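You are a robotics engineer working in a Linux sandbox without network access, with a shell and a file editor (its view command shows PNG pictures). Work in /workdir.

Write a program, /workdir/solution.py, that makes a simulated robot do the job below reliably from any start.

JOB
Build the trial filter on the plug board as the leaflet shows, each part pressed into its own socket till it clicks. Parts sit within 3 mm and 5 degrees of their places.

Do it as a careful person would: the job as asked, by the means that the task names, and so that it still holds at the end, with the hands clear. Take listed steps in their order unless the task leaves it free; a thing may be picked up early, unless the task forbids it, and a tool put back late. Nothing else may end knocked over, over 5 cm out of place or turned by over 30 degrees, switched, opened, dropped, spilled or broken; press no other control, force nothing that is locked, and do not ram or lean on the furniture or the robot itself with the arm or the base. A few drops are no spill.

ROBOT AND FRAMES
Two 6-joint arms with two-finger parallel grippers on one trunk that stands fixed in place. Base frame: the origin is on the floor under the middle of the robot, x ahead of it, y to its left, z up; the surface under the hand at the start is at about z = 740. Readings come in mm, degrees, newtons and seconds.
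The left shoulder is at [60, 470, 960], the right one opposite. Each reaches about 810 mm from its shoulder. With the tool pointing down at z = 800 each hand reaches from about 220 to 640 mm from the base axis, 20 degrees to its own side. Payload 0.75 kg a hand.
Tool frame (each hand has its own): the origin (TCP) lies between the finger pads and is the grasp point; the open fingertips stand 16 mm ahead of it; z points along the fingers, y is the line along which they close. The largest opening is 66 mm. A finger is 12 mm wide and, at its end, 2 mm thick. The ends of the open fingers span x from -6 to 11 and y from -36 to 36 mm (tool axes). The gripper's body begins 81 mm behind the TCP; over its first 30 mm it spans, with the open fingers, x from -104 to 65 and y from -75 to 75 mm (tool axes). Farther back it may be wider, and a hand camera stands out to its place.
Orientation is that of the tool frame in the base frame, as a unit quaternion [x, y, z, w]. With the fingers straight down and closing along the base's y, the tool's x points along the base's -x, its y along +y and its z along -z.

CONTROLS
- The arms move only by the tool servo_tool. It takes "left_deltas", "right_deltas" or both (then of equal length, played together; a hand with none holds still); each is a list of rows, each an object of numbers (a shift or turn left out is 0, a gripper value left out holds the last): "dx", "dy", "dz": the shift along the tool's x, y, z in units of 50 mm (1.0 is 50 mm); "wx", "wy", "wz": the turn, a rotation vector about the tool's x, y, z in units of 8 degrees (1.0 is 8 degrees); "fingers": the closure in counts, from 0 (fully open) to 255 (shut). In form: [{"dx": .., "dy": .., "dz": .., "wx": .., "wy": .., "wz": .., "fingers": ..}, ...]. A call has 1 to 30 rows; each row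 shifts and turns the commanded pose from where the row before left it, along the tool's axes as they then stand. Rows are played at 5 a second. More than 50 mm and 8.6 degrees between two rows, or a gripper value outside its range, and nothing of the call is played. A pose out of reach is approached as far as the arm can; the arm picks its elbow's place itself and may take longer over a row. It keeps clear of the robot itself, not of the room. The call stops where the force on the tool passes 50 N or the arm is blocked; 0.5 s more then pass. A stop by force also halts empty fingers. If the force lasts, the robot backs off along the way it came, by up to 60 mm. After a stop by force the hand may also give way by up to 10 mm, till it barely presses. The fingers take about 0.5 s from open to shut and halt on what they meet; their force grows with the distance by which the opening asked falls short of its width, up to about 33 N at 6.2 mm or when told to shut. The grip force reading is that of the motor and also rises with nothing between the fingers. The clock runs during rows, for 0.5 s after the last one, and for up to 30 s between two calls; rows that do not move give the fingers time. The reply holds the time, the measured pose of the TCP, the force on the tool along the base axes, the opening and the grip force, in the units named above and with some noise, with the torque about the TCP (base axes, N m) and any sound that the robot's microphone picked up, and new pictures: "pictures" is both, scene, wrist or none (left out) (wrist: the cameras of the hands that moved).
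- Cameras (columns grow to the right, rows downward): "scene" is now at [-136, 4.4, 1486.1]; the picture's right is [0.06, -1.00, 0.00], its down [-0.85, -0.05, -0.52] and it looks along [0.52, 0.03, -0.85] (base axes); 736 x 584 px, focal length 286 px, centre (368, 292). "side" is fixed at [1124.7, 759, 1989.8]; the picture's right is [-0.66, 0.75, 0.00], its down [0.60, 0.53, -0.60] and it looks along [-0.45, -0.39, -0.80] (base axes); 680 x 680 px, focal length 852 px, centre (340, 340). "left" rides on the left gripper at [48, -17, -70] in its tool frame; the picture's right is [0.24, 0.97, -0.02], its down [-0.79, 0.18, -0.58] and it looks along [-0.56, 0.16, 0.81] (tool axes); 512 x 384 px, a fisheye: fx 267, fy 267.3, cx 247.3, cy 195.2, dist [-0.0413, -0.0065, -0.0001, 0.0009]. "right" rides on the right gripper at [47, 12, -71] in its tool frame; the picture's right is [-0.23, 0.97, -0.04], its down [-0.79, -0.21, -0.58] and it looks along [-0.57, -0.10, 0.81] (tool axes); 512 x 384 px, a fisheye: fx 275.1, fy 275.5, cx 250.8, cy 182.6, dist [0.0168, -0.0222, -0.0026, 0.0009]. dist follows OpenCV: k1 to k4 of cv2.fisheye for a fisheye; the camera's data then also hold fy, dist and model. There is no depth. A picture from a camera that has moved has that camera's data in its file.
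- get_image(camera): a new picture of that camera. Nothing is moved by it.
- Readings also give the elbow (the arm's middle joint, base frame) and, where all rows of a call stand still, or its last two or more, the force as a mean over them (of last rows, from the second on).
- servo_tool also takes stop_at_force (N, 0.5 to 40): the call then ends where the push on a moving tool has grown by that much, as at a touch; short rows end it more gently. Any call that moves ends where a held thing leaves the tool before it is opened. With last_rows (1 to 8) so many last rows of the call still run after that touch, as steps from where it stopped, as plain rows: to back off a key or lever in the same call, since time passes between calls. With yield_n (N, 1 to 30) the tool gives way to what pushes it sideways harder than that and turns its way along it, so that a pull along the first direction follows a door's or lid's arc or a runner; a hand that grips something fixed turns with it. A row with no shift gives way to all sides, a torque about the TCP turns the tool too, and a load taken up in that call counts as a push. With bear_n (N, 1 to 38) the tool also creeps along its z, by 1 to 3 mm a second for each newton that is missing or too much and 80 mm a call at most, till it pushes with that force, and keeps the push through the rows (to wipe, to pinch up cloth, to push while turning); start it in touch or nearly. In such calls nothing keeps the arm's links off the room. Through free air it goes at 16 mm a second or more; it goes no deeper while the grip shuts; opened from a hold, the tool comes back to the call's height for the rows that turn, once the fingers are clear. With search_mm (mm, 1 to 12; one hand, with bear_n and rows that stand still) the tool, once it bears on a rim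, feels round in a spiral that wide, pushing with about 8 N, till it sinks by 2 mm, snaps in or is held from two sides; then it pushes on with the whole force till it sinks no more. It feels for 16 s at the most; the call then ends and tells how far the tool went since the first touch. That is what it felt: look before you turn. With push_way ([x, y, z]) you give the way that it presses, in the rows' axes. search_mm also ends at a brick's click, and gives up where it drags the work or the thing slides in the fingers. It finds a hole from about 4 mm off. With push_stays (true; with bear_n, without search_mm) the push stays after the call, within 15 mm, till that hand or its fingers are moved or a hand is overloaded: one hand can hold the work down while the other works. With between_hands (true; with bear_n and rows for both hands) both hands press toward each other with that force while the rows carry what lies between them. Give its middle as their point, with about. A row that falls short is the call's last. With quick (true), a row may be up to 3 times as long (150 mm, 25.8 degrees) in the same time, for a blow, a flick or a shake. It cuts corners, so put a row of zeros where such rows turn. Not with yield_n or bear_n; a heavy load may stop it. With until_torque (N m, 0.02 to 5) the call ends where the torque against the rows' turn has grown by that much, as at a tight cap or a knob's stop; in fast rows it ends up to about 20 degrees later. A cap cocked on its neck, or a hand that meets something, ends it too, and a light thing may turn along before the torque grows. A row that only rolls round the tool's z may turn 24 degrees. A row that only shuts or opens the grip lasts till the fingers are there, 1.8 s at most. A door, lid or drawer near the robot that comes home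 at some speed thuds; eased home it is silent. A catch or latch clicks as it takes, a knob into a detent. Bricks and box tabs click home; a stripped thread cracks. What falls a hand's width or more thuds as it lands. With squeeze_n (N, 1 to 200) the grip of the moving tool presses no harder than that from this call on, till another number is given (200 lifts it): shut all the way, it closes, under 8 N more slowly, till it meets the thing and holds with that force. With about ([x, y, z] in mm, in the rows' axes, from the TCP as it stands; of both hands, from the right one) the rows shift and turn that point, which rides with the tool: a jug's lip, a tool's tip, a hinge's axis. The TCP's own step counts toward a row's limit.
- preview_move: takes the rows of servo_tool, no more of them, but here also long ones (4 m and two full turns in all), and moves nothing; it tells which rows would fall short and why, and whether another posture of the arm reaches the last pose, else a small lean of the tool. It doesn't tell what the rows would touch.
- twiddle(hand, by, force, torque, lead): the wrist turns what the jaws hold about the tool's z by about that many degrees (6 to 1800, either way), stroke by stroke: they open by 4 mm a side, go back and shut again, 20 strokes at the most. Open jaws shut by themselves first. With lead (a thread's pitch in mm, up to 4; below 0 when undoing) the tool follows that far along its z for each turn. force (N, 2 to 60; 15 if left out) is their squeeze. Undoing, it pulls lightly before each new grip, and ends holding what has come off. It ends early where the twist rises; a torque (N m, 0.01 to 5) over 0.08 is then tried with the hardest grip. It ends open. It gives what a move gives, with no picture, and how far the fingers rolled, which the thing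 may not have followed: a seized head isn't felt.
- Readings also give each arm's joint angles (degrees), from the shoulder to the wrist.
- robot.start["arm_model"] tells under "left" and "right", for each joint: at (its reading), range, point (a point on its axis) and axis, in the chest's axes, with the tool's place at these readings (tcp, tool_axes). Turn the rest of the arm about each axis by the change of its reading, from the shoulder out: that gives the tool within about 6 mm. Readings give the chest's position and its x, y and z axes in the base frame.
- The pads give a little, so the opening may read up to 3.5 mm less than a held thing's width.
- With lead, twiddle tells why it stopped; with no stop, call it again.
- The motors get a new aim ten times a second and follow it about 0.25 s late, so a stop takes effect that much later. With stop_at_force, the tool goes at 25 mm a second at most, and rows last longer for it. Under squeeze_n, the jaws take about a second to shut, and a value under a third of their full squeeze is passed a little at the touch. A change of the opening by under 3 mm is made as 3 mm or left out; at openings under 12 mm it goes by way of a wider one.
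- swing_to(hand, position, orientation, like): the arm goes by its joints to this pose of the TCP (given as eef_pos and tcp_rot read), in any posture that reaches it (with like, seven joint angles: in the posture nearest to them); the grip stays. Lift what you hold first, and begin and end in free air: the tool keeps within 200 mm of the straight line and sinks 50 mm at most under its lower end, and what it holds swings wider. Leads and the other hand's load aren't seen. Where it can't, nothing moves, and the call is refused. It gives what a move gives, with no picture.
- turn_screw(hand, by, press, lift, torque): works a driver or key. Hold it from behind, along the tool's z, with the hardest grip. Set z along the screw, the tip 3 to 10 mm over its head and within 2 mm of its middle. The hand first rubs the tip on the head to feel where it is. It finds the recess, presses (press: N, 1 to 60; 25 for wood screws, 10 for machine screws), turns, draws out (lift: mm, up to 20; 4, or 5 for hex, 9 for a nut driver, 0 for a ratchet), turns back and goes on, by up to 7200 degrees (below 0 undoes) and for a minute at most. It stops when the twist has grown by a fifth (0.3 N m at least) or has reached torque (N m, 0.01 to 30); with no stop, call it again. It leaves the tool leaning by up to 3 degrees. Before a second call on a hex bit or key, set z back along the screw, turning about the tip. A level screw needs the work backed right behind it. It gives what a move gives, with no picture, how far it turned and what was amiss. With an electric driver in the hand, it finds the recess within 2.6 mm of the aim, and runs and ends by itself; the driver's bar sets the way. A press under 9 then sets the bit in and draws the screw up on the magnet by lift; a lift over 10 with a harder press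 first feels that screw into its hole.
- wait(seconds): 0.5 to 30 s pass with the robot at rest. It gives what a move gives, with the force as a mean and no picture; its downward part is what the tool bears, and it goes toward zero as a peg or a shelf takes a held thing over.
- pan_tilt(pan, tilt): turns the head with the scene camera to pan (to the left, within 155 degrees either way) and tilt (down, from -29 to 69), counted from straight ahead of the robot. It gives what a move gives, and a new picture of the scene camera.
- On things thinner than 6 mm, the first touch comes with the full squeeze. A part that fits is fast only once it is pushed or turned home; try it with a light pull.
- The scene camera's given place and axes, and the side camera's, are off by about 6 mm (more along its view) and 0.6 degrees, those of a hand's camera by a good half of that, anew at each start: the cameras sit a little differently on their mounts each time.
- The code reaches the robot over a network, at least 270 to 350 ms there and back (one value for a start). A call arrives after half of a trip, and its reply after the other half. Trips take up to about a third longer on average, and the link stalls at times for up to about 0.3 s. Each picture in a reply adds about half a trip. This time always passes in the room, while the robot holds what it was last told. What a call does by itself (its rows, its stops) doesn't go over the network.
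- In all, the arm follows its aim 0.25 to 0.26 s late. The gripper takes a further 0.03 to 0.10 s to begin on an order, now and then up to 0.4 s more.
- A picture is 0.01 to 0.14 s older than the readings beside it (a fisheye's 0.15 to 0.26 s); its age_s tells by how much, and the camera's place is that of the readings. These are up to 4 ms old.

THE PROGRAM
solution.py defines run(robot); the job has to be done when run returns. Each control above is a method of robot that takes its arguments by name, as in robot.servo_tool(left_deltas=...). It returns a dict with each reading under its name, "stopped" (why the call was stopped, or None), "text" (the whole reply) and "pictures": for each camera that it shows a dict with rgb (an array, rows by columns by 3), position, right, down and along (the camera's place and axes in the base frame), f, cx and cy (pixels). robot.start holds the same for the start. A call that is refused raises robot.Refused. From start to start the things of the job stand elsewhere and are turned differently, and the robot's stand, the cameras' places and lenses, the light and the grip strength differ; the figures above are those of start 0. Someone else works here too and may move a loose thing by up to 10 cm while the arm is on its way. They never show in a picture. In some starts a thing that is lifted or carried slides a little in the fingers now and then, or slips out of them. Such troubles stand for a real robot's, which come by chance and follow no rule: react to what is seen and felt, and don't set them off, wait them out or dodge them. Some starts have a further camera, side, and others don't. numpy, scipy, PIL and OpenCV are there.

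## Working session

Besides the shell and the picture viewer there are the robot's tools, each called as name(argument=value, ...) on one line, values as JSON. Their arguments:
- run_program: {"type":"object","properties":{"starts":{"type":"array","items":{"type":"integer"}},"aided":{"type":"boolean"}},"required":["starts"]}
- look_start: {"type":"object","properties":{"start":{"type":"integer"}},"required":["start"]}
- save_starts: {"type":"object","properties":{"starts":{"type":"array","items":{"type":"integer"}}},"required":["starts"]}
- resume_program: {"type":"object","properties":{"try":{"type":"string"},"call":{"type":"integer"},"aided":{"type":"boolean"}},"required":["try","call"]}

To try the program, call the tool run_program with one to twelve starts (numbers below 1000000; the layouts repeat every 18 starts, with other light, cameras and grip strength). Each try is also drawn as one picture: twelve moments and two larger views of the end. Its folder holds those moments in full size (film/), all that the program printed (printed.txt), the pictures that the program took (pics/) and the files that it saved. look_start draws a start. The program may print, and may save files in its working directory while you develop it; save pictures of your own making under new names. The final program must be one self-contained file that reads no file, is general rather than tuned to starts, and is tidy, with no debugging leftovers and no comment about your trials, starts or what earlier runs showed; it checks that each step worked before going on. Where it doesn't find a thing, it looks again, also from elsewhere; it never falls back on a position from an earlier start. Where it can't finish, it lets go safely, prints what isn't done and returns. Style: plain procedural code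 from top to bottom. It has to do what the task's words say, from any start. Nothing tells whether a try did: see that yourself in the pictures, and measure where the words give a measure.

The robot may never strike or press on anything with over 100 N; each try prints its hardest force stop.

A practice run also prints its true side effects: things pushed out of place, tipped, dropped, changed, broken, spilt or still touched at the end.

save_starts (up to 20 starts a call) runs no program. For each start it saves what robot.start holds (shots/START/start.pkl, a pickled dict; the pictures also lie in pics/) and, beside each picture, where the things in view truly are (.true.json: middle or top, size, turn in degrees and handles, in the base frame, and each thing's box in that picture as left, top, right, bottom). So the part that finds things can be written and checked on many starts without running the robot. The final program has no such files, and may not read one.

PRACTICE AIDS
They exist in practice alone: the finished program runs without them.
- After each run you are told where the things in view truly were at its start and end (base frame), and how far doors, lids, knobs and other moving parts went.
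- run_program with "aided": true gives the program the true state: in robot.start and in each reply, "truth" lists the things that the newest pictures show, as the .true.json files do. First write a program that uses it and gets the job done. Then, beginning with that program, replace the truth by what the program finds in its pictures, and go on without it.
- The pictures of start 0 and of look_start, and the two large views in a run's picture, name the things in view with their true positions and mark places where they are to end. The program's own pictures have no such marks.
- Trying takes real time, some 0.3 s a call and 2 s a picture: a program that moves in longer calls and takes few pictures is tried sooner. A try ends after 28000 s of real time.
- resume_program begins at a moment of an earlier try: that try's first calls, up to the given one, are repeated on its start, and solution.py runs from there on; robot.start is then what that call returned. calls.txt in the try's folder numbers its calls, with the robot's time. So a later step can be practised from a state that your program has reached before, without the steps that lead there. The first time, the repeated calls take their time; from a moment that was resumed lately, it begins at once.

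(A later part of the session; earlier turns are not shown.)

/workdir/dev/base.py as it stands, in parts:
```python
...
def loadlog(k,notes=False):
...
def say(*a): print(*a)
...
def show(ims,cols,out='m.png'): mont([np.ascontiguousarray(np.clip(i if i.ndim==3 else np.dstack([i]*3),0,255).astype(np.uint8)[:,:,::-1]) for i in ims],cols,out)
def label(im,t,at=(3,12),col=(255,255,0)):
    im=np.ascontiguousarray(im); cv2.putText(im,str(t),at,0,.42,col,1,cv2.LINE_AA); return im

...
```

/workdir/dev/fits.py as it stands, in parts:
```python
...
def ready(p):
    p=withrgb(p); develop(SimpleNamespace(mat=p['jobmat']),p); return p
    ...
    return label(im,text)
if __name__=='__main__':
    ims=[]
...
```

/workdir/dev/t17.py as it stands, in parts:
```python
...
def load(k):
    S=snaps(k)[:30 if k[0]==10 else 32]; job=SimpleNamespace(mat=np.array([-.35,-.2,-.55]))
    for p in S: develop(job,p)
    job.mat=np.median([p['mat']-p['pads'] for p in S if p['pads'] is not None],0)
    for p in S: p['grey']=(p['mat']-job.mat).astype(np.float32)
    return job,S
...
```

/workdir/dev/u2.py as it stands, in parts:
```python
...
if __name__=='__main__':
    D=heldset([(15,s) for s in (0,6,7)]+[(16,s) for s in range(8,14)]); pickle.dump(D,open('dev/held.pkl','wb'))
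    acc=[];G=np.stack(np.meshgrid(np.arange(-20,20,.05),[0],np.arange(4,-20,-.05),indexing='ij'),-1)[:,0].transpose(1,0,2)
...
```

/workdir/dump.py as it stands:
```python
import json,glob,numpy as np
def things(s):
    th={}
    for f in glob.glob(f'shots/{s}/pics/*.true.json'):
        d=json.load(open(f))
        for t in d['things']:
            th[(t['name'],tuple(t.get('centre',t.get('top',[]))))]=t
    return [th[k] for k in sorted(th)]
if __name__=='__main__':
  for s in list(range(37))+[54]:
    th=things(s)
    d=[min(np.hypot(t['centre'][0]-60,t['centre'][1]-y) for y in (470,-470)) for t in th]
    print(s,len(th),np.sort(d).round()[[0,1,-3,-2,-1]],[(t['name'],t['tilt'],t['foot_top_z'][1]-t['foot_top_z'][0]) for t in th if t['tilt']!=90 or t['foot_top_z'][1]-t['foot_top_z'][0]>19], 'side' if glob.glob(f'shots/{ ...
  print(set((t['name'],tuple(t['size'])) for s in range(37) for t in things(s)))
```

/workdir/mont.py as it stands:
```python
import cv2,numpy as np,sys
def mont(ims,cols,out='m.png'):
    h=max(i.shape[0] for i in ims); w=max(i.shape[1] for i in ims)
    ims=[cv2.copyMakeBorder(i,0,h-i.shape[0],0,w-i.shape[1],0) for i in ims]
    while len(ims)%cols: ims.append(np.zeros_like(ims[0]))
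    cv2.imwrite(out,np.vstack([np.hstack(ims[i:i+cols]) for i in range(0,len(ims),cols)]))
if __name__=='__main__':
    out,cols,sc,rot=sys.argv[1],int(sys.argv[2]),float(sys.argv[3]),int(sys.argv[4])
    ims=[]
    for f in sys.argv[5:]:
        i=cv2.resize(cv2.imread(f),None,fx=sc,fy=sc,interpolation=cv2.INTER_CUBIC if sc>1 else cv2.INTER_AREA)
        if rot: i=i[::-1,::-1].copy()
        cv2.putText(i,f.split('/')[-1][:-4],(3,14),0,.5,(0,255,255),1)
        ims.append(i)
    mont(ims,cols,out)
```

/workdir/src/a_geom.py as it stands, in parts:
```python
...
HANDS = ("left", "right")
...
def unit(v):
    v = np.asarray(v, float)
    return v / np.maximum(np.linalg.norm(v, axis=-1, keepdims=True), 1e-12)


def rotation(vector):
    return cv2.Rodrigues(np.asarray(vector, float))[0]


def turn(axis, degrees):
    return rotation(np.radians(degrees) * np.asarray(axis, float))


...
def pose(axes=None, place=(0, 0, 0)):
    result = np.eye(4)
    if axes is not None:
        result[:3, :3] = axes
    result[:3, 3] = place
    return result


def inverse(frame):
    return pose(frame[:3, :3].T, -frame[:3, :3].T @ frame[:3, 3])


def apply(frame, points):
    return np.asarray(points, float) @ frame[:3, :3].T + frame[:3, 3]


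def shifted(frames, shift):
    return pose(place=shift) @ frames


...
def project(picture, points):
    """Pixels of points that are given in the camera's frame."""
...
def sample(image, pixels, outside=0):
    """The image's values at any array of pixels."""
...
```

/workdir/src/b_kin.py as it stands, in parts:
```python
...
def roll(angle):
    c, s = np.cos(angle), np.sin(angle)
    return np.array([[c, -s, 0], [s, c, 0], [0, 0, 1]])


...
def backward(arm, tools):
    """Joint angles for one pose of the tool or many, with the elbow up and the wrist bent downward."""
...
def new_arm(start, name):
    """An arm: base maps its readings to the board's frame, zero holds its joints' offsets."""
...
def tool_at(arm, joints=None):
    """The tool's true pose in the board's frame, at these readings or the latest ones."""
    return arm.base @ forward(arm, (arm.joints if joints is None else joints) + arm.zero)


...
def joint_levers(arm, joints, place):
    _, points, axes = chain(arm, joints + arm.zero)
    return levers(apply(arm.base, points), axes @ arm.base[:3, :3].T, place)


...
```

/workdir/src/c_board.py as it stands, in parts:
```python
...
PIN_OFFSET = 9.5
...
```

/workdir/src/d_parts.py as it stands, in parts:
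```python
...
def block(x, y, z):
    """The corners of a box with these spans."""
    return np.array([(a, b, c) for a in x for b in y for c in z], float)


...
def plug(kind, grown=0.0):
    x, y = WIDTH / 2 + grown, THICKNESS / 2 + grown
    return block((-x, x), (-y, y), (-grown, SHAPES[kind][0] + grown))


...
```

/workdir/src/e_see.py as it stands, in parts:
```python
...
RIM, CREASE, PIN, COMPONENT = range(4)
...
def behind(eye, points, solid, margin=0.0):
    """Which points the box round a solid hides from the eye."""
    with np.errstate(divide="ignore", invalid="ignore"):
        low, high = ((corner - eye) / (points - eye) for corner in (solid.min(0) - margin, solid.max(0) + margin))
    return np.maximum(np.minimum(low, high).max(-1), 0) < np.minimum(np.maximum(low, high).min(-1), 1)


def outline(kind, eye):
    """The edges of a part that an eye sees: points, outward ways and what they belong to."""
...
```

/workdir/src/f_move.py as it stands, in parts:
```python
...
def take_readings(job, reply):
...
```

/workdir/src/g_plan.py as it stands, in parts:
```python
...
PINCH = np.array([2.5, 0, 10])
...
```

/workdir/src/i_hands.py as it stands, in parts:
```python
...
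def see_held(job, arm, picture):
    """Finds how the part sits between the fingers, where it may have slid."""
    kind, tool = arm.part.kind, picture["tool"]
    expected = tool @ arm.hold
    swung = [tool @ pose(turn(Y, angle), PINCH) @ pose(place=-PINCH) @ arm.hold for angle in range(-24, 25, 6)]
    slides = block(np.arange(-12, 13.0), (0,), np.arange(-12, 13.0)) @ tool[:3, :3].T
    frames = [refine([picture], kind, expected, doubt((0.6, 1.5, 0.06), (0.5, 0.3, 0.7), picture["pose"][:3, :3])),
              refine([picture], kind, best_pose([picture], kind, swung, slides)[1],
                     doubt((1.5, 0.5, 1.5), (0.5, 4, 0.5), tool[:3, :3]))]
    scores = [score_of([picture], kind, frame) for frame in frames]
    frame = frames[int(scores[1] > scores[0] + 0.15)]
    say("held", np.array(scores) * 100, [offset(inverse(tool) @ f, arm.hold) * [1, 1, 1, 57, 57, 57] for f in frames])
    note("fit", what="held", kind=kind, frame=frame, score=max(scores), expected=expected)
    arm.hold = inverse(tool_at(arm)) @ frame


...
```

View /workdir/m.png

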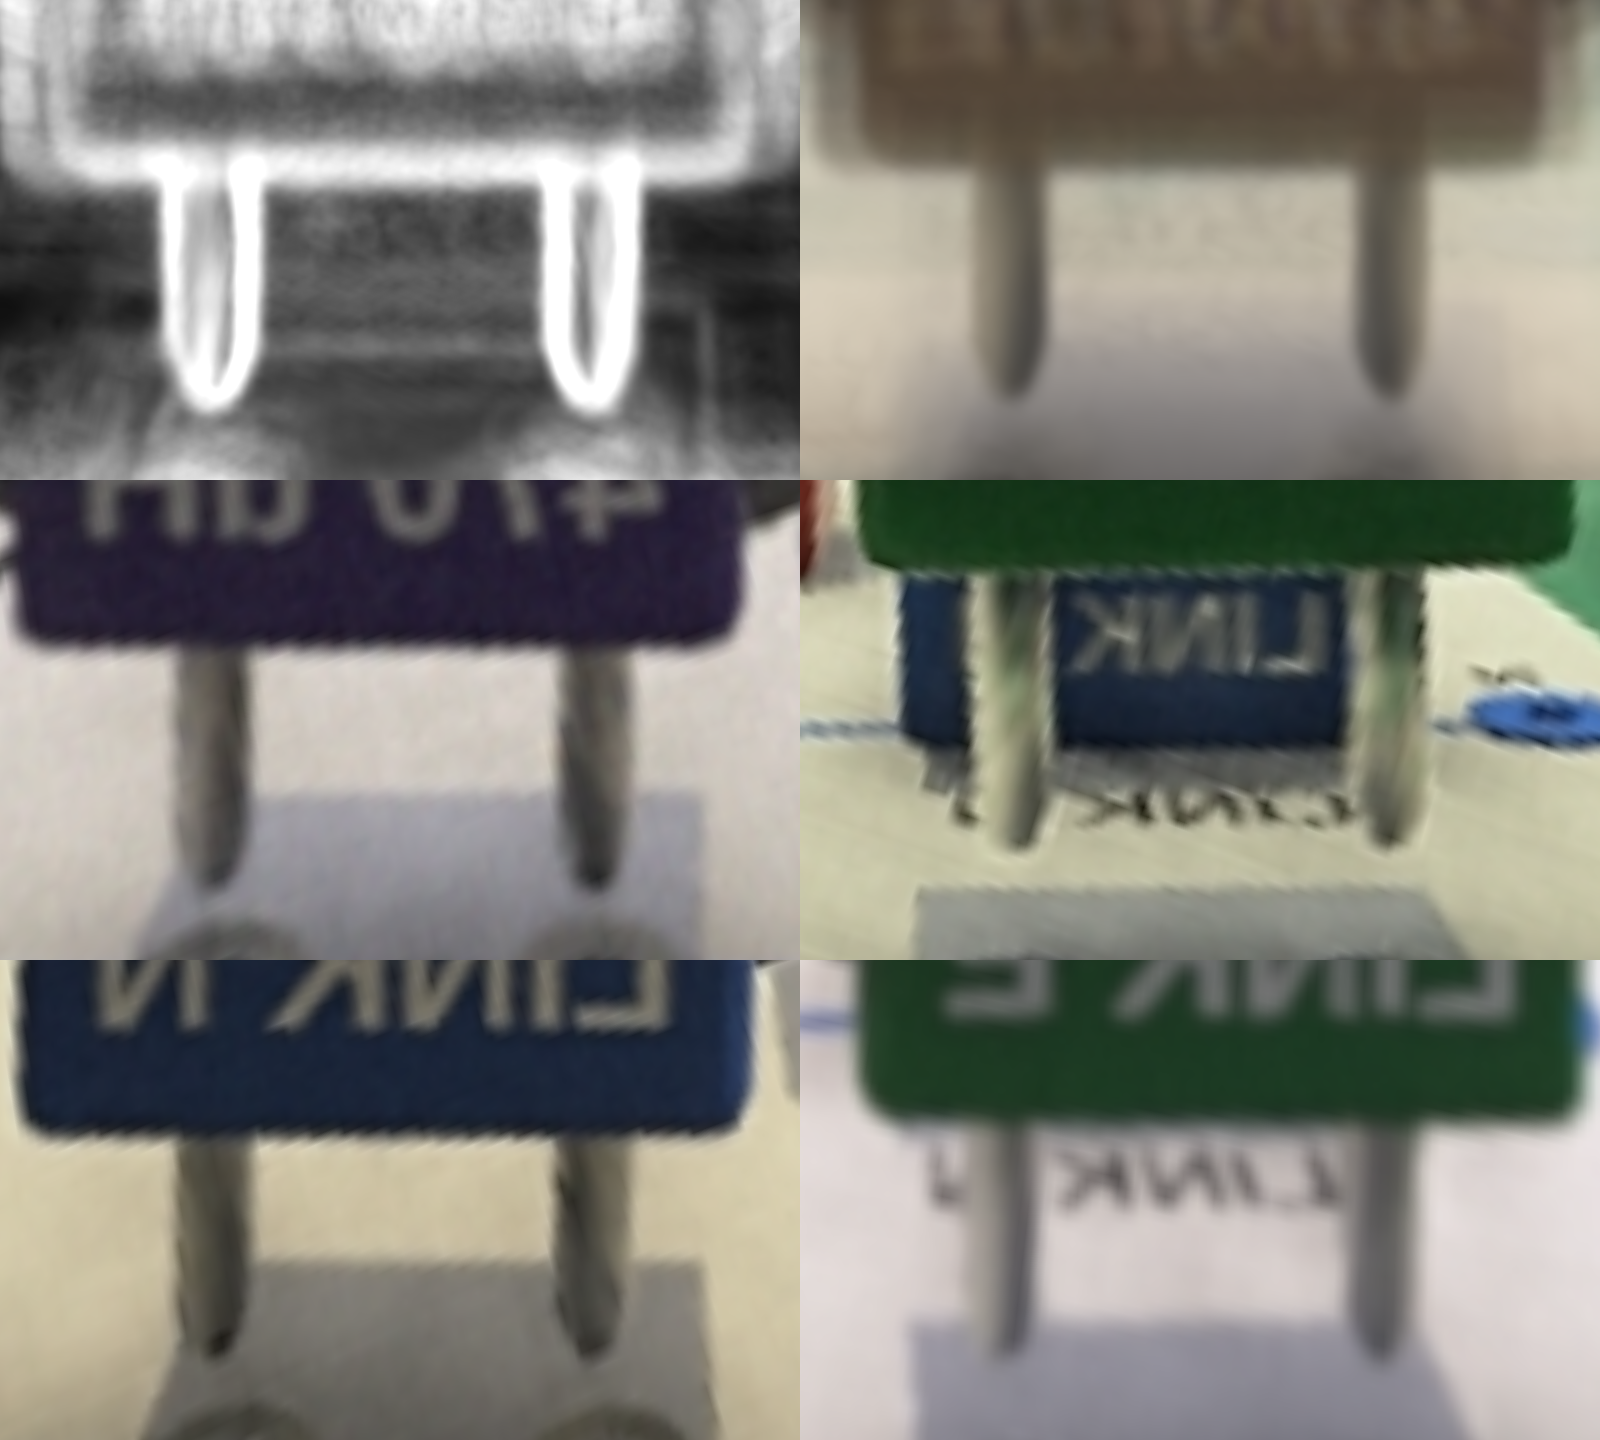

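```bash
cd /workdir && cat > dev/u3.py <<'EOF'
from fits import *
from scipy.optimize import minimize
D=pickle.load(open('dev/held.pkl','rb'))
PIN_SHAPE=np.array([(r*np.cos(a),r*np.sin(a),z) for z,r in ((0,1.8),(-11.5,1.85),(-13.8,1.4),(-15,.8)) for a in np.arange(12)*np.pi/6])
def rim_of(solid,eye,count):
    ahead = unit(solid.mean(0) - eye)
    side = unit(np.cross(ahead, X + 0.013 * Y))
    flat = (solid @ np.array([side, np.cross(ahead, side)]).T).astype(np.float32)
    ring = solid[cv2.convexHull(flat, returnPoints=False).ravel()]
    sides = np.roll(ring, -1, 0) - ring
    lengths = np.linalg.norm(np.cross(sides, ahead), axis=1)
    marks = np.interp((np.arange(count) + 0.5) / count, np.r_[0, np.cumsum(lengths)] / lengths.sum(), np.arange(len(ring) + 1))
    index = marks.astype(int)
    return ring[index] + (marks % 1)[:, None] * sides[index], unit(np.cross(sides[index], ahead))
def close_outline(kind,eye):
    P,N,G=outline(kind,eye); k=G!=PIN; W=np.where(G[k]==COMPONENT,.5,np.where(np.abs(N[k,0])>.7,.3,1.)); P=[P[k]];N=[N[k]];W=[W]
    for x in (-PIN_OFFSET,PIN_OFFSET):
        p,n=rim_of(PIN_SHAPE+x*X,eye,40); k=~behind(eye,p,plug(kind),.7); P.append(p[k]);N.append(n[k]);W.append(np.where(p[k,2]<-13.5,2,1.))
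    return map(np.concatenate,(P,N,W))
def edge_ways(p):
    dx,dy=(cv2.Sobel(p['tones'],5,*o)/8 for o in ((1,0),(0,1)))
    xx,yy,xy=((a*b).sum(2) for a,b in ((dx,dx),(dy,dy),(dx,dy)))
    return np.dstack([xx-yy,2*xy])/np.sqrt((xx+yy+.01**2)*(cv2.GaussianBlur(xx+yy,(0,0),2.5)+.02**2))[...,None]
def oscore(p,E,O,frame,shifts):
    P,N,W=O; v=inverse(p['pose']); c=apply(v@frame,P); n=unit(project(p,apply(v@frame,P+.3*N))-project(p,c))
    w=np.c_[n[:,0]**2-n[:,1]**2,2*n[:,0]*n[:,1]]*W[:,None]
    return np.sum(sample(E,project(p,c+(shifts@v[:3,:3].T)[:,None]))*w,(1,2))/W.sum()
def fit(d,wd=0.0):
    p=ready(d['p']); E=edge_ways(p); kind=d['kind']; ex=d['expected']; tool=p['tool']; pin=apply(tool,PINCH); ax=tool[:3,1]
    al=unit(np.cross(ax,np.cross(apply(ex,-8*Z)-p['pose'][:3,3],ax))); A=np.array([ax,np.cross(al,ax),unit(apply(ex,-8*Z)-p['pose'][:3,3])])
    sw=lambda a:pose(turn(ax,a),pin)@pose(place=-pin)@ex
    g=block((-1,0,1),np.arange(-8,8.1,.5),(-6,-3,0,3,6)); C=[]
    for a in range(-30,31,2):
        f=sw(a); O=list(close_outline(kind,apply(inverse(f),p['pose'][:3,3]))); s=oscore(p,E,O,f,g@A)-.015*np.log1p((g**2).sum(1)/2)-.01*np.log1p((a/4)**2); C.append((s.max(),a,g[s.argmax()],O))
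    R=[]
    for s,a,x,O in sorted(C,key=lambda c:-c[0])[:3]:
        x0=np.r_[x,a]; r=minimize(lambda q:-oscore(p,E,O,sw(q[3]),q[None,:3]@A)[0]+wd*np.log1p(q[2]**2),x0,method='Nelder-Mead',options=dict(initial_simplex=np.vstack([x0,x0+np.diag([.3,.3,1,1])]),xatol=.02,fatol=1e-4)); R.append((r.fun,r.x))
    s,q=min(R,key=first_of); return p,shifted(sw(q[3]),q[:3]@A),q,-s
def crop2(p,kind,F,text,size=300,span=30):
    v=inverse(p['pose']); m=apply(v@F,3*Z); c=project(p,m); k=size/(2*span*p['f']/np.linalg.norm(m))
    im=cv2.warpAffine(gam(p['rgb'],.7),np.array([[k,0,size/2-k*c[0]],[0,k,size/2-k*c[1]]]),(size,size),flags=cv2.INTER_CUBIC)
    for q in (project(p,apply(v@F,list(close_outline(kind,inverse(v@F)[:3,3]))[0]))-c)*k+size/2: cv2.circle(im,tuple(np.round(q*8).astype(int).tolist()),5,(255,0,0),-1,cv2.LINE_AA,3)
    return label(im,text)
if __name__=='__main__':
  ims=[]
  for d in D:
    eye=apply(inverse(d['frame']),d['p']['pose'][:3,3])
    if abs(eye[1])<60: continue
    t=time.time(); p,F,q,s=fit(d,float(sys.argv[1])); ax=p['tool'][:3,1]; B=np.array([ax,np.cross(Z,ax),Z])
    e=B@(apply(F,-15*Z)-apply(d['frame'],-15*Z)); h=B@d['hover']
    with np.printoptions(precision=1,sign=' '): print(d['run'][1],p['call'],p['hand'][0],d['kind'][:5],'F' if d['first'] else '-','%.2f'%s,q,'miss',(e+h)[:2],'z %.1f'%(d['down'][2]+e[2]),'IN' if d['down'][2]<11.2 else 'out%d'%len(d['circles']))
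    if d['down'][2]>11.2: ims.append(crop2(p,d['kind'],F,f"{d['run'][1]}:{p['call']} {q[3]:.0f}"))
  show(ims[:30],6)
EOF
cd dev && time python3 u3.py 0
```

```text
0 57 l fuse F 1.09 [ 0.1  0.3  0.9  2.1] miss [-0.2 -0.2] z 10.3 IN
0 297 l large F 0.98 [ 0.3 -2.  -0.5  4.4] miss [-0.3  2.5] z 13.9 out2
6 46 l fuse F 1.03 [-0.1 -0.   2.2  0.6] miss [ 0.6  0.1] z 12.8 out2
6 174 l small F 1.08 [-0.   0.8  1.1 -3. ] miss [-0.1 -0.7] z 11.3 out0
6 223 r line  F 1.23 [-0.2 -1.  -0.1 -1.4] miss [ 0.3  1.2] z 12.6 out1
6 277 l neutr F 1.26 [-0.   0.4  0.2  0.5] miss [ 0.2  4.2] z 12.0 out0
7 56 l fuse F 1.03 [ 0.6 -0.4 -0.2 -1.1] miss [-0.5  1.6] z 14.9 out1
7 96 r small F 1.02 [ 0.1 -0.  -0.3 -0.5] miss [ 0.5 -0.1] z 12.3 out1
7 246 r line  F 1.18 [ 0.3 -0.2 -0.3 -1.5] miss [ 0.3  1.6] z 12.3 out1
8 57 l fuse F 1.08 [ 0.3 -0.4  0.6  1.2] miss [ 0.2  0.6] z 14.1 out3
8 77 l large F 1.03 [ 0.1  0.6  1.5  2.4] miss [ 1.1 -0.8] z 10.5 IN
8 108 r small F 1.15 [ 0.1  0.1  0.2  2.4] miss [ 0.2  0.7] z 13.6 out1
8 139 r line  F 1.04 [ 0.1 -1.6 -2.3 -4.4] miss [ 0.4  0.7] z 6.5 IN
8 187 r small F 1.21 [ 0.2  0.4  0.7  3.6] miss [ 0.3  0.4] z 7.2 IN
8 218 l neutr F 1.30 [ 0.1  1.1  0.3  2. ] miss [ 0.4  0.4] z 8.2 IN
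8 235 r neutr F 1.26 [ 0.4  1.7  1.2  2.6] miss [ 0.1 -0.2] z 6.6 IN
8 264 r 4.7 n F 1.06 [ 0.1 -0.8  2.4  4.1] miss [-0.4 -0.6] z 9.0 IN
8 385 r film  F 1.25 [ 0.   0.7  0.7  4. ] miss [ 0.2  1. ] z 10.1 IN
8 413 l film  F 1.14 [ 0.2 -0.   0.7  2.6] miss [ 0.3  0.9] z 10.0 IN
8 432 l resis F 1.37 [-0.1  0.5  2.1  1.7] miss [-0.4 -1.1] z 9.8 IN
8 465 l varis F 1.34 [ 0.   0.4 -0.2  1. ] miss [-0.   0.5] z 9.9 IN
8 490 r ferri F 0.98 [-0.   0.4  1.1  1.8] miss [-0.1 -0.1] z 10.6 IN
8 508 l earth F 1.13 [-0.   1.   3.2  2.8] miss [ 0.8 -1.5] z 6.7 IN
8 535 r earth F 1.18 [-0.2  0.3  1.4  1.6] miss [-0.  -0.5] z 7.5 IN
8 567 l earth F 1.04 [-0.1 -0.   1.4  2.4] miss [ 0.4  0.3] z 9.7 IN
9 59 l fuse F 1.11 [ 0.2  0.3  0.5  1.3] miss [-0.6  0.6] z 14.4 out3
9 107 r small F 1.15 [ 0.3 -0.3  1.   2.1] miss [ 0.4 -0.2] z 9.8 IN
9 123 r line  F 1.10 [ -0.   -4.1  -4.1 -15.2] miss [ 0.2 -1.8] z 14.3 out3
9 144 r large F 1.19 [ 0.2  1.2  1.7  3.2] miss [-0.3 -0.4] z 14.2 out1
10 60 l fuse F 1.01 [ 0.4  0.7 -0.3 -0.3] miss [-0.3 -0.1] z 9.7 IN
10 75 l large F 1.06 [ 0.2  1.   0.3  0.3] miss [ 0.3 -0.9] z 7.9 IN
10 98 r small F 1.11 [-0.   0.1  0.8  2.2] miss [ 0.2  0.3] z 10.0 IN
10 125 r line  F 1.19 [ 0.   0.3  1.4  2.2] miss [-0.1 -0.2] z 7.4 IN
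10 153 l large F 0.88 [ 0.1 -0.3  0.1  9. ] miss [ 0.3  4.2] z 15.2 out4
10 184 l small F 1.11 [ 0.   0.6  1.4  1.9] miss [ 0.4  0. ] z 9.3 IN
10 212 l neutr F 1.07 [-0.1  1.   0.6  2.6] miss [ 0.2  0. ] z 13.5 out1
10 236 r neutr F 1.27 [ 0.4  0.1  0.9  1.3] miss [-0.6  0.3] z 6.7 IN
11 56 l fuse F 0.81 [ 0.7 -1.1  0.6 -1.4] miss [ 0.1 -1.5] z 10.3 IN
11 93 r small F 1.18 [ 0.3  0.7  0.1  1.5] miss [ 0.3  0.6] z 12.1 out1
11 124 r line  F 1.22 [ 0.   1.1  1.2  3.2] miss [ 0.1 -0.2] z 14.0 out2
11 142 l large F 0.94 [-0.2  0.2  3.3  2.1] miss [ 0.  -3.1] z 14.6 out4
11 152 l large - 0.97 [-0.6  0.5  2.9  1.2] miss [ 0.6 -2.3] z 14.2 out3
11 176 r neutr F 1.35 [-0.  -0.8 -0.1 -4.9] miss [-0.1 -1.5] z 14.0 out4
11 190 r neutr - 1.25 [-0.7 -1.8 -4.9 -6.9] miss [ 0.7  1.6] z 10.6 out2
11 227 r small F 1.24 [ 0.   0.2  0.9  1.4] miss [-0.1  0.1] z 10.4 IN
11 296 l neutr F 1.23 [ 0.4  0.7  0.8  2.5] miss [ 0.4  0.3] z 9.6 IN
11 324 r 1 nF  F 1.24 [ 0.4  0.4  1.   1.8] miss [-0.3 -0.2] z 8.6 IN
11 430 r film  F 1.18 [ 0.1  0.7  0.5  1.6] miss [ 0.1  0.1] z 9.4 IN
11 467 l resis F 1.16 [-0.  -0.2  2.3  3.2] miss [-0.4 -0.5] z 14.4 out4
11 480 l resis - 1.15 [-0.6  0.3  1.8  2. ] miss [ 0.5 -0.9] z 10.0 IN
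11 514 l film  F 1.15 [-0.   0.4  0.9  2.5] miss [ 0.5  0.4] z 8.1 IN
11 546 l varis F 1.04 [ 0.1 -1.7  1.1  2.4] miss [-0.5  0.7] z 9.7 IN
11 578 r ferri F 1.06 [ 0.   0.2  1.   1.5] miss [-1.8  1.8] z 11.6 out1
11 614 r earth F 1.04 [ 0.1  0.5  2.5  3. ] miss [ 0.4 -0.7] z 14.9 out3
11 650 r earth F 1.27 [ 0.2  0.3  1.3  1.6] miss [-0.4 -0.2] z 15.1 out2
11 683 l earth F 1.01 [-0.2  1.5  1.3  2.8] miss [-0.8 -0.1] z 5.9 IN
12 58 l fuse F 1.10 [ 0.1 -0.2  0.9  1.2] miss [ 0.3 -0.8] z 13.9 out2
12 86 l large F 0.91 [ 0.  -1.8  0.9  9.7] miss [-0.1  4.6] z 15.4 out4
12 95 l large - 0.96 [-0.  -1.1  0.6 14. ] miss [-0.3  6. ] z 15.4 out4
12 104 l large - 0.83 [-0.1 -0.2  0.8 21.7] miss [-0.5  9.4] z 15.5 out4
12 125 l large F 0.78 [ 0.3  0.  -0.2 10.4] miss [-0.2  5. ] z 15.1 out4
12 134 l large - 0.87 [ 0.   0.4 -0.9 13.5] miss [-0.6  6.8] z 15.8 out4
12 144 l large - 0.82 [ 0.3 -0.  -0.6 15.5] miss [-0.7  9.5] z 15.1 out4
12 170 l large F 0.81 [-0.3  0.3 -0.1 10.2] miss [-0.1  4.3] z 15.1 out4
12 205 r small F 1.06 [ 0.4 -0.2  4.1  4.9] miss [ 0.5 -1.2] z 15.0 out4
12 216 r small - 1.07 [ 1.2  0.   3.9  4.8] miss [-0.7 -1.6] z 11.9 out4
12 231 r small - 1.06 [ 0.7  2.3  2.5  2.7] miss [-0. -2.] z 15.4 out4
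13 57 l fuse F 1.07 [ 0.3  0.1  1.1  0.7] miss [-1.  -1.8] z 14.3 out3
real	0m9.137s
user	0m9.240s
sys	0m0.092s
```

View /workdir/m.png

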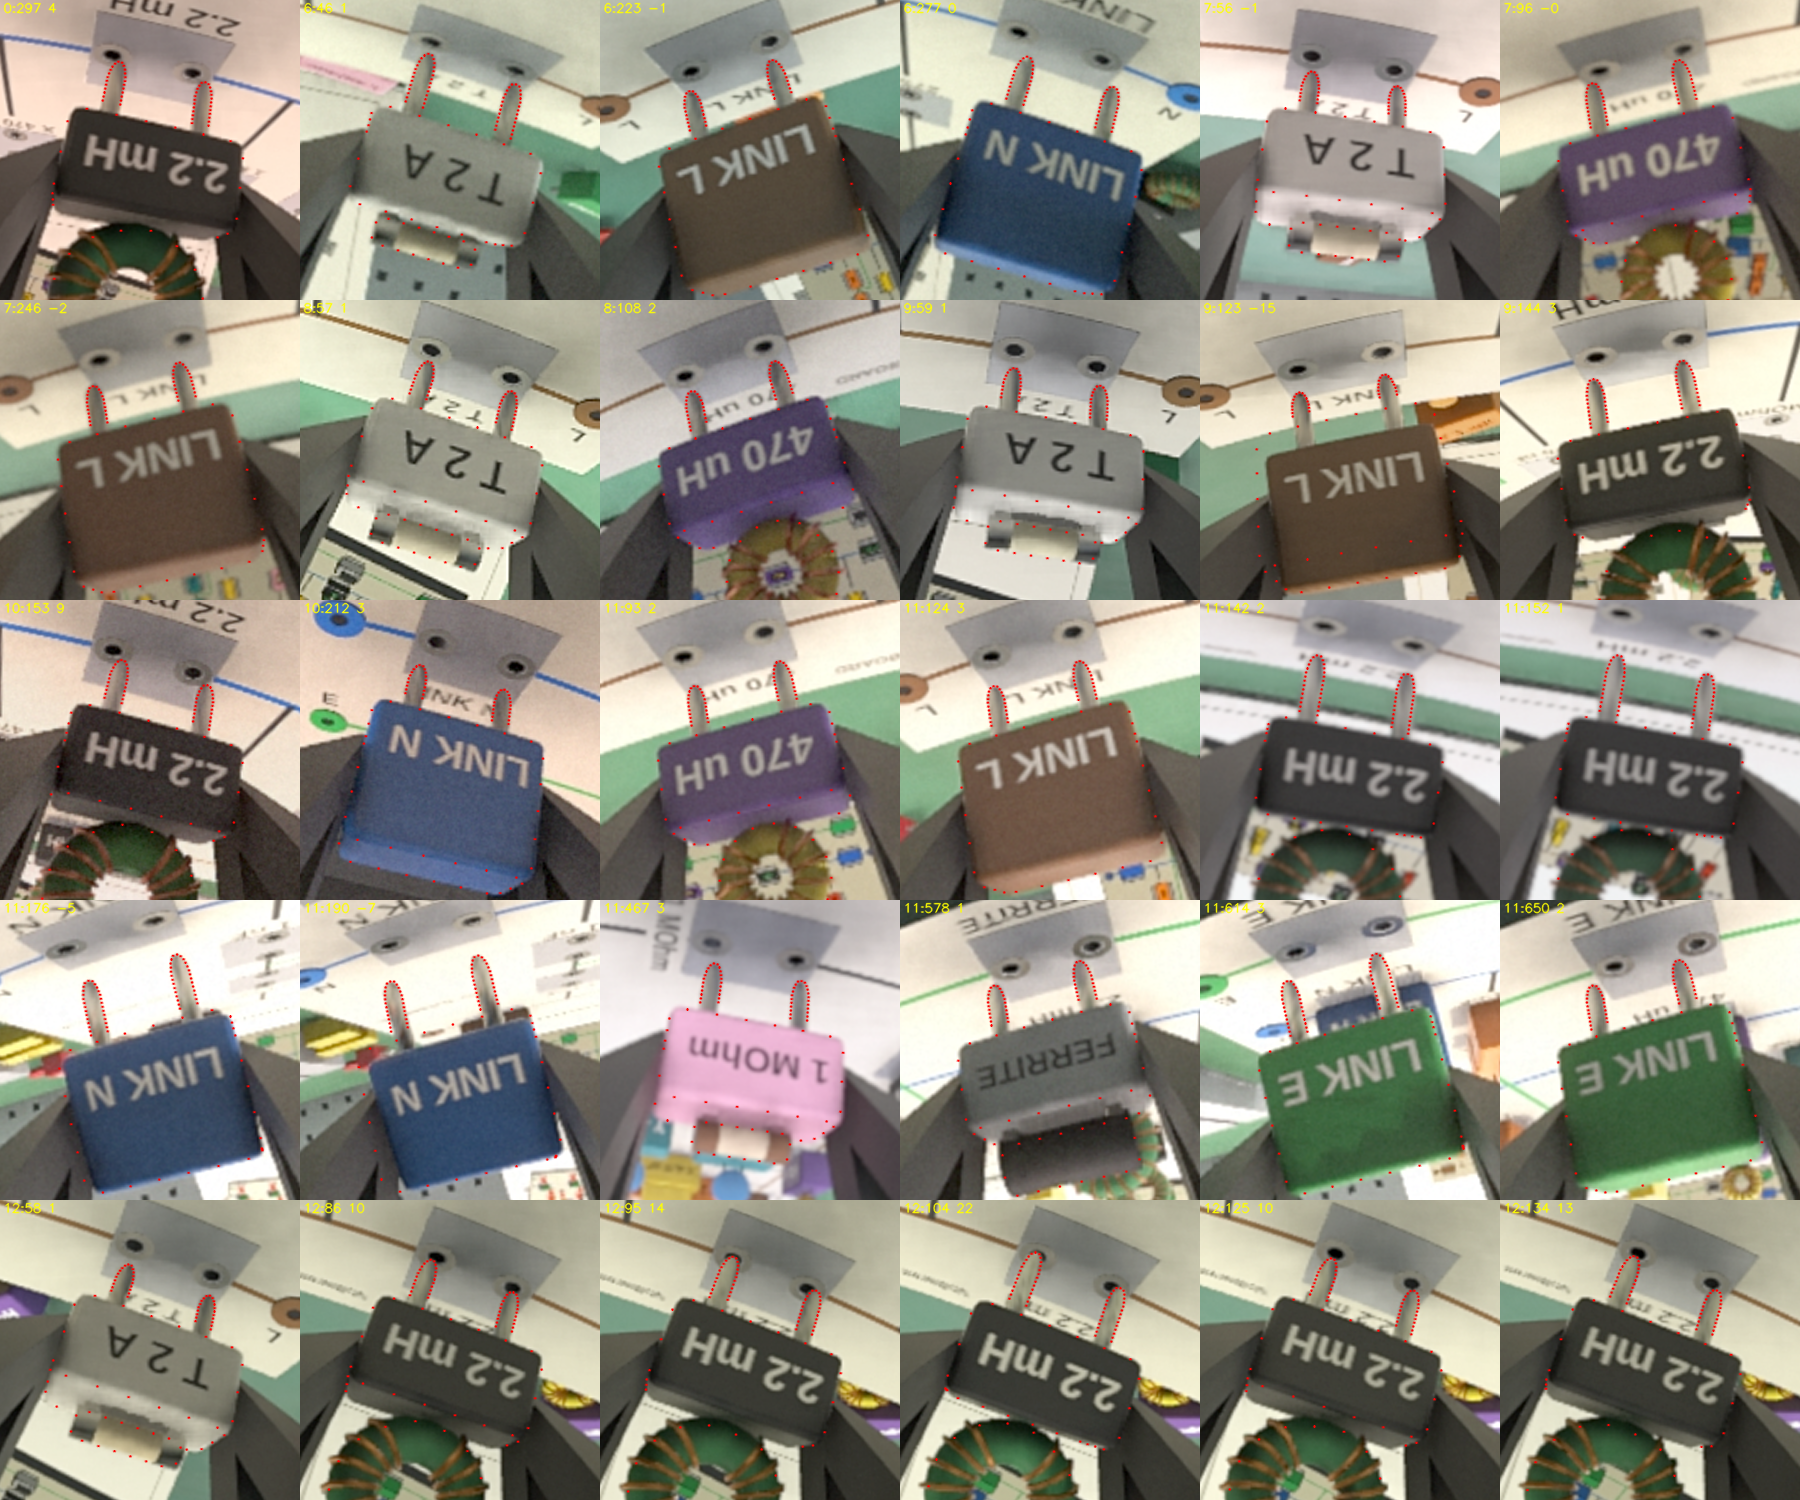

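```bash
cd /workdir && cat > dev/u4.py <<'EOF'
from base import *
import re
num=lambda l,i=1:np.array(re.findall(r'\[([^\]]*)\]',l)[i].split(),float)
for s in (8,10,11,12):
    txt=open(f'runs/016_start{s}/say.txt').read().split('\n')
    R=np.array([num(l) for l in txt if '] reached' in l]); S=np.array([num(l) for l in txt if '] shut' in l]); H=np.array([num(l) for l in txt if '] hover' in l])
    print(s,'reached',np.median(R,0),1.48*np.median(np.abs(R-np.median(R,0)),0),'hover',H.std(0))
    # joint residuals aim-joints along consecutive calls
    L=loadlog((16,s)); arms={n:new_arm(dict(L[0][3]),n) for n in HANDS}; job=SimpleNamespace(arms=list(arms.values()),clicked=False); cmd={}; rec={}
    for n,name,kw,r,t in L[1:]:
        if name not in('servo_tool','swing_to'): continue
        h=kw.get('hand') or ('left' if 'left_deltas' in kw else 'right'); q0=arms[h].joints; take_readings(job,r)
        if name=='swing_to': cmd[h]=pose(Rotation.from_quat(kw['orientation']).as_matrix(),kw['position'])
        else:
            for row in kw[h+'_deltas']: cmd[h]=cmd[h]@pose(rotation(np.radians(8)*np.array([row[k] for k in('wx','wy','wz')])),[50*row[k] for k in('dx','dy','dz')])
        rec[n]=(np.degrees(arms[h].joints-q0),np.degrees(backward(arms[h],cmd[h])-arms[h].joints))
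    if s in (8,11):
      c=0
      for i,l in enumerate(txt):
        if '] held' in l and c<4:
            c+=1
            for m in txt[i+1:]:
                n=int(m[1:].split()[0])
                if 'settle' in m or 'down' in m: print('  ',n,m.split()[2],num(m),'dq',rec[n][0],'lead',rec[n][1])
                if 'down' in m: break
EOF
cd dev && python3 u4.py
```

```text
8 reached [-0.8 -0.5  0.7] [0.74 0.89 0.74] hover [0.61 0.3  1.  ]
   57 settle [-0.5 -0.5  0.7] dq [-26.05   0.25  -3.88  30.67 -21.58 129.  ] lead [-0.14 -0.66  0.27 -0.6  -0.61  0.47]
   58 settle [-0.8 -0.8 -1.4] dq [-0.    0.22 -0.01 -0.08 -0.04  0.11] lead [-0.13 -0.79  0.28 -0.52 -0.78  0.35]
   59 settle [-0.1 -1.4 -3.4] dq [-0.04 -0.01  0.51 -0.2  -0.85  0.2 ] lead [-0.1  -2.77 -0.24 -0.33 -0.1   0.15]
   60 settle [-1.1 -0.1 -1.2] dq [-0.07 -0.01 -0.48  0.2   0.67  0.52] lead [-0.02 -2.76 -0.84  0.07  0.09 -0.36]
   61 settle [-0.1 -0.4 -1.1] dq [ 0.15  0.01  0.02 -0.32 -0.02  0.09] lead [ 0.03 -2.77 -0.86  0.39  0.12 -0.95]
   62 down [ 3.3  4.5 14.5] dq [-0.01  0.87 -0.49 -1.4  -1.39  1.29] lead [-0.18  0.03 -0.33  0.01 -0.15 -0.13]
   77 settle [-0.5 -0.4 -0.5] dq [  59.97   42.55  -86.16 -169.11   20.57   38.72] lead [ 0.09 -1.15  0.54 -0.63 -0.74  0.54]
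   78 settle [-0.1 -1.5 -5.7] dq [ 0.08 -0.1   1.5  -1.42 -1.5   1.78] lead [ 0.01 -3.47  0.35 -0.4  -0.44  0.35]
   79 settle [ 0.3 -0.9 -1.6] dq [-0.02 -0.4   0.04  0.12  0.09  0.  ] lead [-0.15 -3.51  0.42 -0.52 -0.53  0.34]
   80 settle [-0.2 -0.6 -0.8] dq [-0.06 -0.1   0.05  0.08  0.04 -0.09] lead [-0.14 -3.53  0.37 -0.76 -0.57  0.43]
   81 settle [-0.8  0.2 -0.4] dq [-0.02  0.01  0.02 -0.4  -0.    0.4 ] lead [-0.12 -3.54  0.35 -0.58 -0.67  0.04]
   82 settle [-0.6  0.3  0.3] dq [ 0.01 -0.07  0.01 -0.02  0.   -0.  ] lead [-0.13 -3.48  0.34 -0.57 -0.78  0.04]
   83 down [ 0.7  0.1 10.9] dq [ 0.15  1.15 -0.59 -0.59 -0.21  0.69] lead [-0.26 -0.42 -0.38 -0.62 -1.11  0.74]
   108 settle [-1.4 -0.9  2.7] dq [-24.89  -3.07   2.82  25.58   6.67 163.89] lead [-0.28 -0.16 -0.22 -0.11 -0.17  0.13]
   109 settle [-0.2 -0.9 -0.4] dq [-0.04  0.22  0.2  -0.29 -0.19  0.72] lead [-0.38 -0.38  0.21 -0.27 -0.75  0.18]
   110 settle [ 1.6 -0.2 -3.1] dq [-0.24 -0.13  0.86 -0.33 -1.01  0.31] lead [-0.25 -2.86 -0.18 -0.15 -0.36 -0.12]
   111 settle [ 0.1  0.  -0.4] dq [ 0.08 -0.12 -0.27  0.11  0.21 -0.  ] lead [ 0.15 -2.86 -0.89 -0.26  0.11 -0.12]
   112 down [-1.6  1.6 13.6] dq [ 0.15  0.78 -0.23 -1.19 -0.61  1.1 ] lead [ 0.03  0.35  0.12  0.03 -0.8   0.44]
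   139 settle [-1.6 -0.4  2.1] dq [  -6.53  -19.44   44.87 -120.06  -34.61   14.02] lead [-0.3  -0.3  -0.03  0.13 -0.21 -0.38]
   140 settle [-0.5 -1.3  0.2] dq [ 0.17  0.24  0.04 -0.28  0.49  0.31] lead [ 0.05 -0.26 -0.07 -0.45  0.13 -0.18]
   141 settle [ 0.1 -1.6 -1.3] dq [ 0.01  0.16 -0.01 -0.02  0.01 -0.63] lead [-0.21 -0.33 -0.07 -1.06  0.13  0.44]
   142 settle [-0.2 -0.2  0.2] dq [ 0.01 -0.04  0.01 -0.89  0.04  0.51] lead [-0.29 -0.29 -0.08 -0.79  0.08  0.69]
   143 down [-0.4  0.4  6.6] dq [-0.04  1.69 -0.   -3.19 -0.56  4.1 ] lead [-0.2   0.01 -0.16  0.16 -0.2  -0.01]
10 reached [-0.25 -0.4   0.6 ] [0.74 0.81 0.89] hover [0.34 0.28 0.83]
11 reached [ 0.8 -0.5  0.5] [1.48 1.33 1.04] hover [0.81 0.69 1.6 ]
   56 settle [-0.1 -1.4 -0.4] dq [   8.45    7.76  -19.57 -140.2    -0.61   32.06] lead [ 0.06 -0.38  0.15 -0.49 -0.34  0.07]
   57 settle [1.2 0.4 1.3] dq [-0.24  0.02 -0.57  1.03 -0.02 -1.08] lead [-0.11 -0.41 -0.49 -0.36 -0.32  0.24]
   58 settle [1.  1.5 1.6] dq [-0.12 -0.01  0.   -0.13 -0.18  0.18] lead [ 0.01 -0.4   0.23 -0.53 -0.14  0.06]
   59 settle [0.2 1.5 0.9] dq [ 0.01 -0.01  0.29 -0.57 -0.18  0.36] lead [ 0.21 -0.38  0.15 -0.15  0.04 -0.3 ]
   60 settle [-0.1 -0.9 -0.8] dq [ 0.15  0.04  0.16  0.28  0.18 -0.02] lead [ 0.15 -0.42 -0.02  0.06  0.26 -0.28]
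   61 settle [ 0.5 -1.   0.2] dq [ 0.02  0.02 -0.39  0.69  0.4  -0.72] lead [ 0.13 -0.44 -0.56 -0.64 -0.13  0.44]
   62 settle [0.8 1.1 1.2] dq [-0.05 -0.02  0.07 -0.92 -0.3   1.01] lead [-0.12 -0.42  0.09 -0.01 -0.14 -0.3 ]
   64 down [-0.1  1.4 10.4] dq [ 0.01  1.07 -0.03 -1.39 -0.62  1.52] lead [-0.1   0.15  0.29 -0.73 -0.76  0.73]
   93 settle [-1.5  1.   5.2] dq [-25.38  -3.01   2.52  26.98   9.65 161.2 ] lead [-0.15 -0.55  0.28 -0.41 -0.33  0.19]
   94 settle [-0.1 -0.1  0.8] dq [ 0.    0.22  0.42 -0.37 -0.31  0.11] lead [ 0.18 -0.46  0.1  -0.57 -0.17  0.47]
   95 down [-0.4  1.2 12.4] dq [ 0.1   0.87  0.1  -1.57 -0.91  1.93] lead [ 0.11  0.21 -0.13 -0.   -0.5   0.05]
   124 settle [ 0.3 -0.1  5.3] dq [-36.26 -17.82  31.36  21.62 -30.8  143.52] lead [-0.21 -0.2  -0.15  0.06 -0.32 -0.21]
   125 settle [ 1.  -1.4 -2.1] dq [ 0.    0.74  0.15 -0.73 -0.4   0.88] lead [-0.22 -0.47 -0.21  0.25 -0.51 -0.44]
   126 settle [-0.1  0.4 -1.3] dq [-0.16 -0.03  0.05  0.02 -0.78 -0.1 ] lead [-0.09 -2.61 -0.25  0.22  0.01 -0.35]
   127 down [-0.7  1.4 14.3] dq [ 0.12  0.44  0.23 -2.22 -0.74  2.51] lead [ 0.15  0.68 -0.22 -0.38 -0.43  0.4 ]
   142 settle [-0.2  0.3  2.7] dq [ 24.69  10.41 -11.77 -50.37  28.37 261.57] lead [ 0.21 -0.48 -0.51 -0.8  -0.04  0.51]
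   143 settle [0.9 1.2 2.8] dq [ 0.16  0.14  0.31 -1.6  -0.19  1.6 ] lead [ 0.2  -0.43  0.19 -0.39 -0.07  0.23]
   144 settle [-0.   0.6  0.9] dq [ 0.01  0.02  0.37 -0.26 -0.14  0.42] lead [ 0.19 -0.36  0.01 -0.13  0.07 -0.18]
   145 down [ 3.   3.3 15.4] dq [ 0.03  1.   -0.48 -1.78 -0.56  1.42] lead [ 0.09  0.27 -0.73  0.69 -0.06 -0.09]
12 reached [ 0.4   0.   -0.35] [0.74 0.37 0.96] hover [0.37 0.68 1.21]
```

```bash
cd /workdir && cat > dev/u5.py <<'EOF'
from base import *
def series(k):
    L=loadlog(k); arms={n:new_arm(dict(L[0][3]),n) for n in HANDS}; job=SimpleNamespace(arms=list(arms.values()),clicked=False); cmd={}; rec=[]
    for n,name,kw,r,t in L[1:]:
        if name not in('servo_tool','swing_to'): continue
        h=kw.get('hand') or ('left' if 'left_deltas' in kw else 'right'); a=arms[h]; take_readings(job,r); rows=kw.get(h+'_deltas',[])
        if name=='swing_to': cmd[h]=pose(Rotation.from_quat(kw['orientation']).as_matrix(),kw['position'])
        else:
            for row in rows: cmd[h]=cmd[h]@pose(rotation(np.radians(8)*np.array([row[k] for k in('wx','wy','wz')])),[50*row[k] for k in('dx','dy','dz')])
        J=joint_levers(a,a.joints,tool_at(a)[:3,3])
        rec.append(SimpleNamespace(n=n,h=h,q=a.joints,aim=backward(a,cmd[h]),tau=-np.r_[a.force,a.moment]@J,J=J,rows=len(rows),T=tool_at(a),kw=kw,t=r['time'],stopped=r['stopped']))
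    return rec
if __name__=='__main__':
  for s in (8,10,11):
    R=series((16,s)); txt=open(f'runs/016_start{s}/say.txt').read().split('\n'); S={int(l[1:].split()[0]) for l in txt if ' settle ' in l}
    P=[(a,b) for a,b in zip(R,R[1:]) if a.n in S and b.n in S and a.h==b.h]
    dl=np.array([(b.aim-b.q)-(a.aim-a.q) for a,b in P]); dt=np.array([b.tau-a.tau for a,b in P]); da=np.array([b.aim-a.aim for a,b in P])
    print(s,len(P),'K',(dl*dt).sum(0)/(dl*dl).sum(0)/1000,'corr',[round(np.corrcoef(dl[:,j],dt[:,j])[0,1],2) for j in range(6)])
    dn=dt/(1000*np.array([190,240,410,63,140,16]))-dl; sc=np.r_[1,1,1,57,57,57]
    C=np.array([b.J@d for (a,b),d in zip(P,dn)])*sc; M=np.array([b.J@d for (a,b),d in zip(P,da)])*sc; big_=np.linalg.norm(M[:,:3],axis=1)>8; sm=np.linalg.norm(M[:,:3],axis=1)<3
    print(' joint',np.degrees(dn).std(0),'big',np.degrees(dn[big_]).std(0),'small',np.degrees(dn[sm]).std(0),sm.sum(),big_.sum()); print(' cart big',C[big_].std(0),'small',C[sm].std(0))
    W=np.linalg.lstsq(da,dn,rcond=None)[0]; print(W); print(' resid',np.degrees(dn-da@W).std(0))
    I=[i for i in range(len(P)-1) if P[i][1] is P[i+1][0]]; print(' lag1',[round(np.corrcoef(dn[I,j],dn[np.array(I)+1,j])[0,1],2) for j in range(6)])
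EOF
cd dev && python3 u5.py | sed 's/np.float64//g'
```

```text
8 125 K [56.63 26.27 87.26  2.64 17.66  0.87] corr [(0.18), (0.42), (0.5), (0.07), (0.08), (0.13)]
 joint [0.23 0.86 0.31 0.31 0.42 0.3 ] big [0.29 1.58 0.38 0.28 0.58 0.31] small [0.2  0.15 0.2  0.25 0.28 0.23] 50 27
 cart big [ 6.18  5.11 16.61  1.42  1.63  0.48] small [2.02 2.07 2.4  0.33 0.31 0.32]
[[-0.49  0.42  0.08  0.13  0.05  0.06]
 [ 0.02 -0.72 -0.04 -0.01 -0.15  0.01]
 [-0.03 -0.2  -0.26 -0.02  0.13  0.11]
 [-0.03 -0.13 -0.01 -0.14  0.07 -0.11]
 [ 0.01 -0.65 -0.05  0.04 -0.31  0.06]
 [-0.03  0.01  0.   -0.21  0.03 -0.03]]
 resid [0.22 0.33 0.28 0.29 0.32 0.29]
 lag1 [(-0.37), (-0.11), (-0.15), (-0.06), (-0.24), (-0.04)]
10 63 K [ 12.85  20.78  90.32   8.18 -15.8    0.72] corr [(0.09), (0.48), (0.67), (0.27), (-0.09), (0.1)]
 joint [0.22 1.02 0.38 0.3  0.47 0.33] big [0.24 1.77 0.48 0.29 0.61 0.29] small [0.18 0.19 0.23 0.24 0.27 0.3 ] 26 20
 cart big [ 5.81  4.08 17.73  1.21  1.55  0.62] small [1.47 1.29 1.54 0.24 0.22 0.26]
[[-0.33 -0.36  0.18 -0.32 -0.15  0.42]
 [ 0.   -0.86 -0.   -0.06 -0.17  0.06]
 [ 0.07 -0.22 -0.36 -0.06  0.17  0.12]
 [-0.14  0.33 -0.05  0.2  -0.1  -0.17]
 [ 0.1  -0.27 -0.31  0.01  0.01  0.03]
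 [-0.12  0.47 -0.1   0.26 -0.05 -0.21]]
 resid [0.2  0.27 0.28 0.26 0.3  0.31]
 lag1 [(-0.32), (0.04), (-0.14), (-0.35), (-0.17), (-0.55)]
11 165 K [ 24.28  26.41 108.97   9.66  11.58   0.59] corr [(0.09), (0.53), (0.68), (0.23), (0.1), (0.1)]
 joint [0.21 0.94 0.29 0.32 0.34 0.32] big [0.22 1.82 0.28 0.3  0.4  0.32] small [0.17 0.19 0.26 0.29 0.25 0.29] 60 41
 cart big [ 4.67  4.38 17.69  1.49  1.33  0.43] small [1.59 1.51 1.7  0.23 0.26 0.29]
[[-0.44  0.06  0.3   0.29 -0.25 -0.09]
 [ 0.01 -0.72  0.01 -0.   -0.15  0.03]
 [-0.02 -0.13 -0.27  0.01  0.21  0.11]
 [-0.06 -0.11  0.05 -0.07 -0.02  0.04]
 [ 0.04 -0.2  -0.13  0.02 -0.24  0.08]
 [-0.06  0.12  0.01 -0.05  0.06  0.01]]
 resid [0.19 0.31 0.25 0.31 0.24 0.31]
 lag1 [(-0.27), (-0.2), (-0.13), (-0.18), (-0.08), (-0.15)]
```

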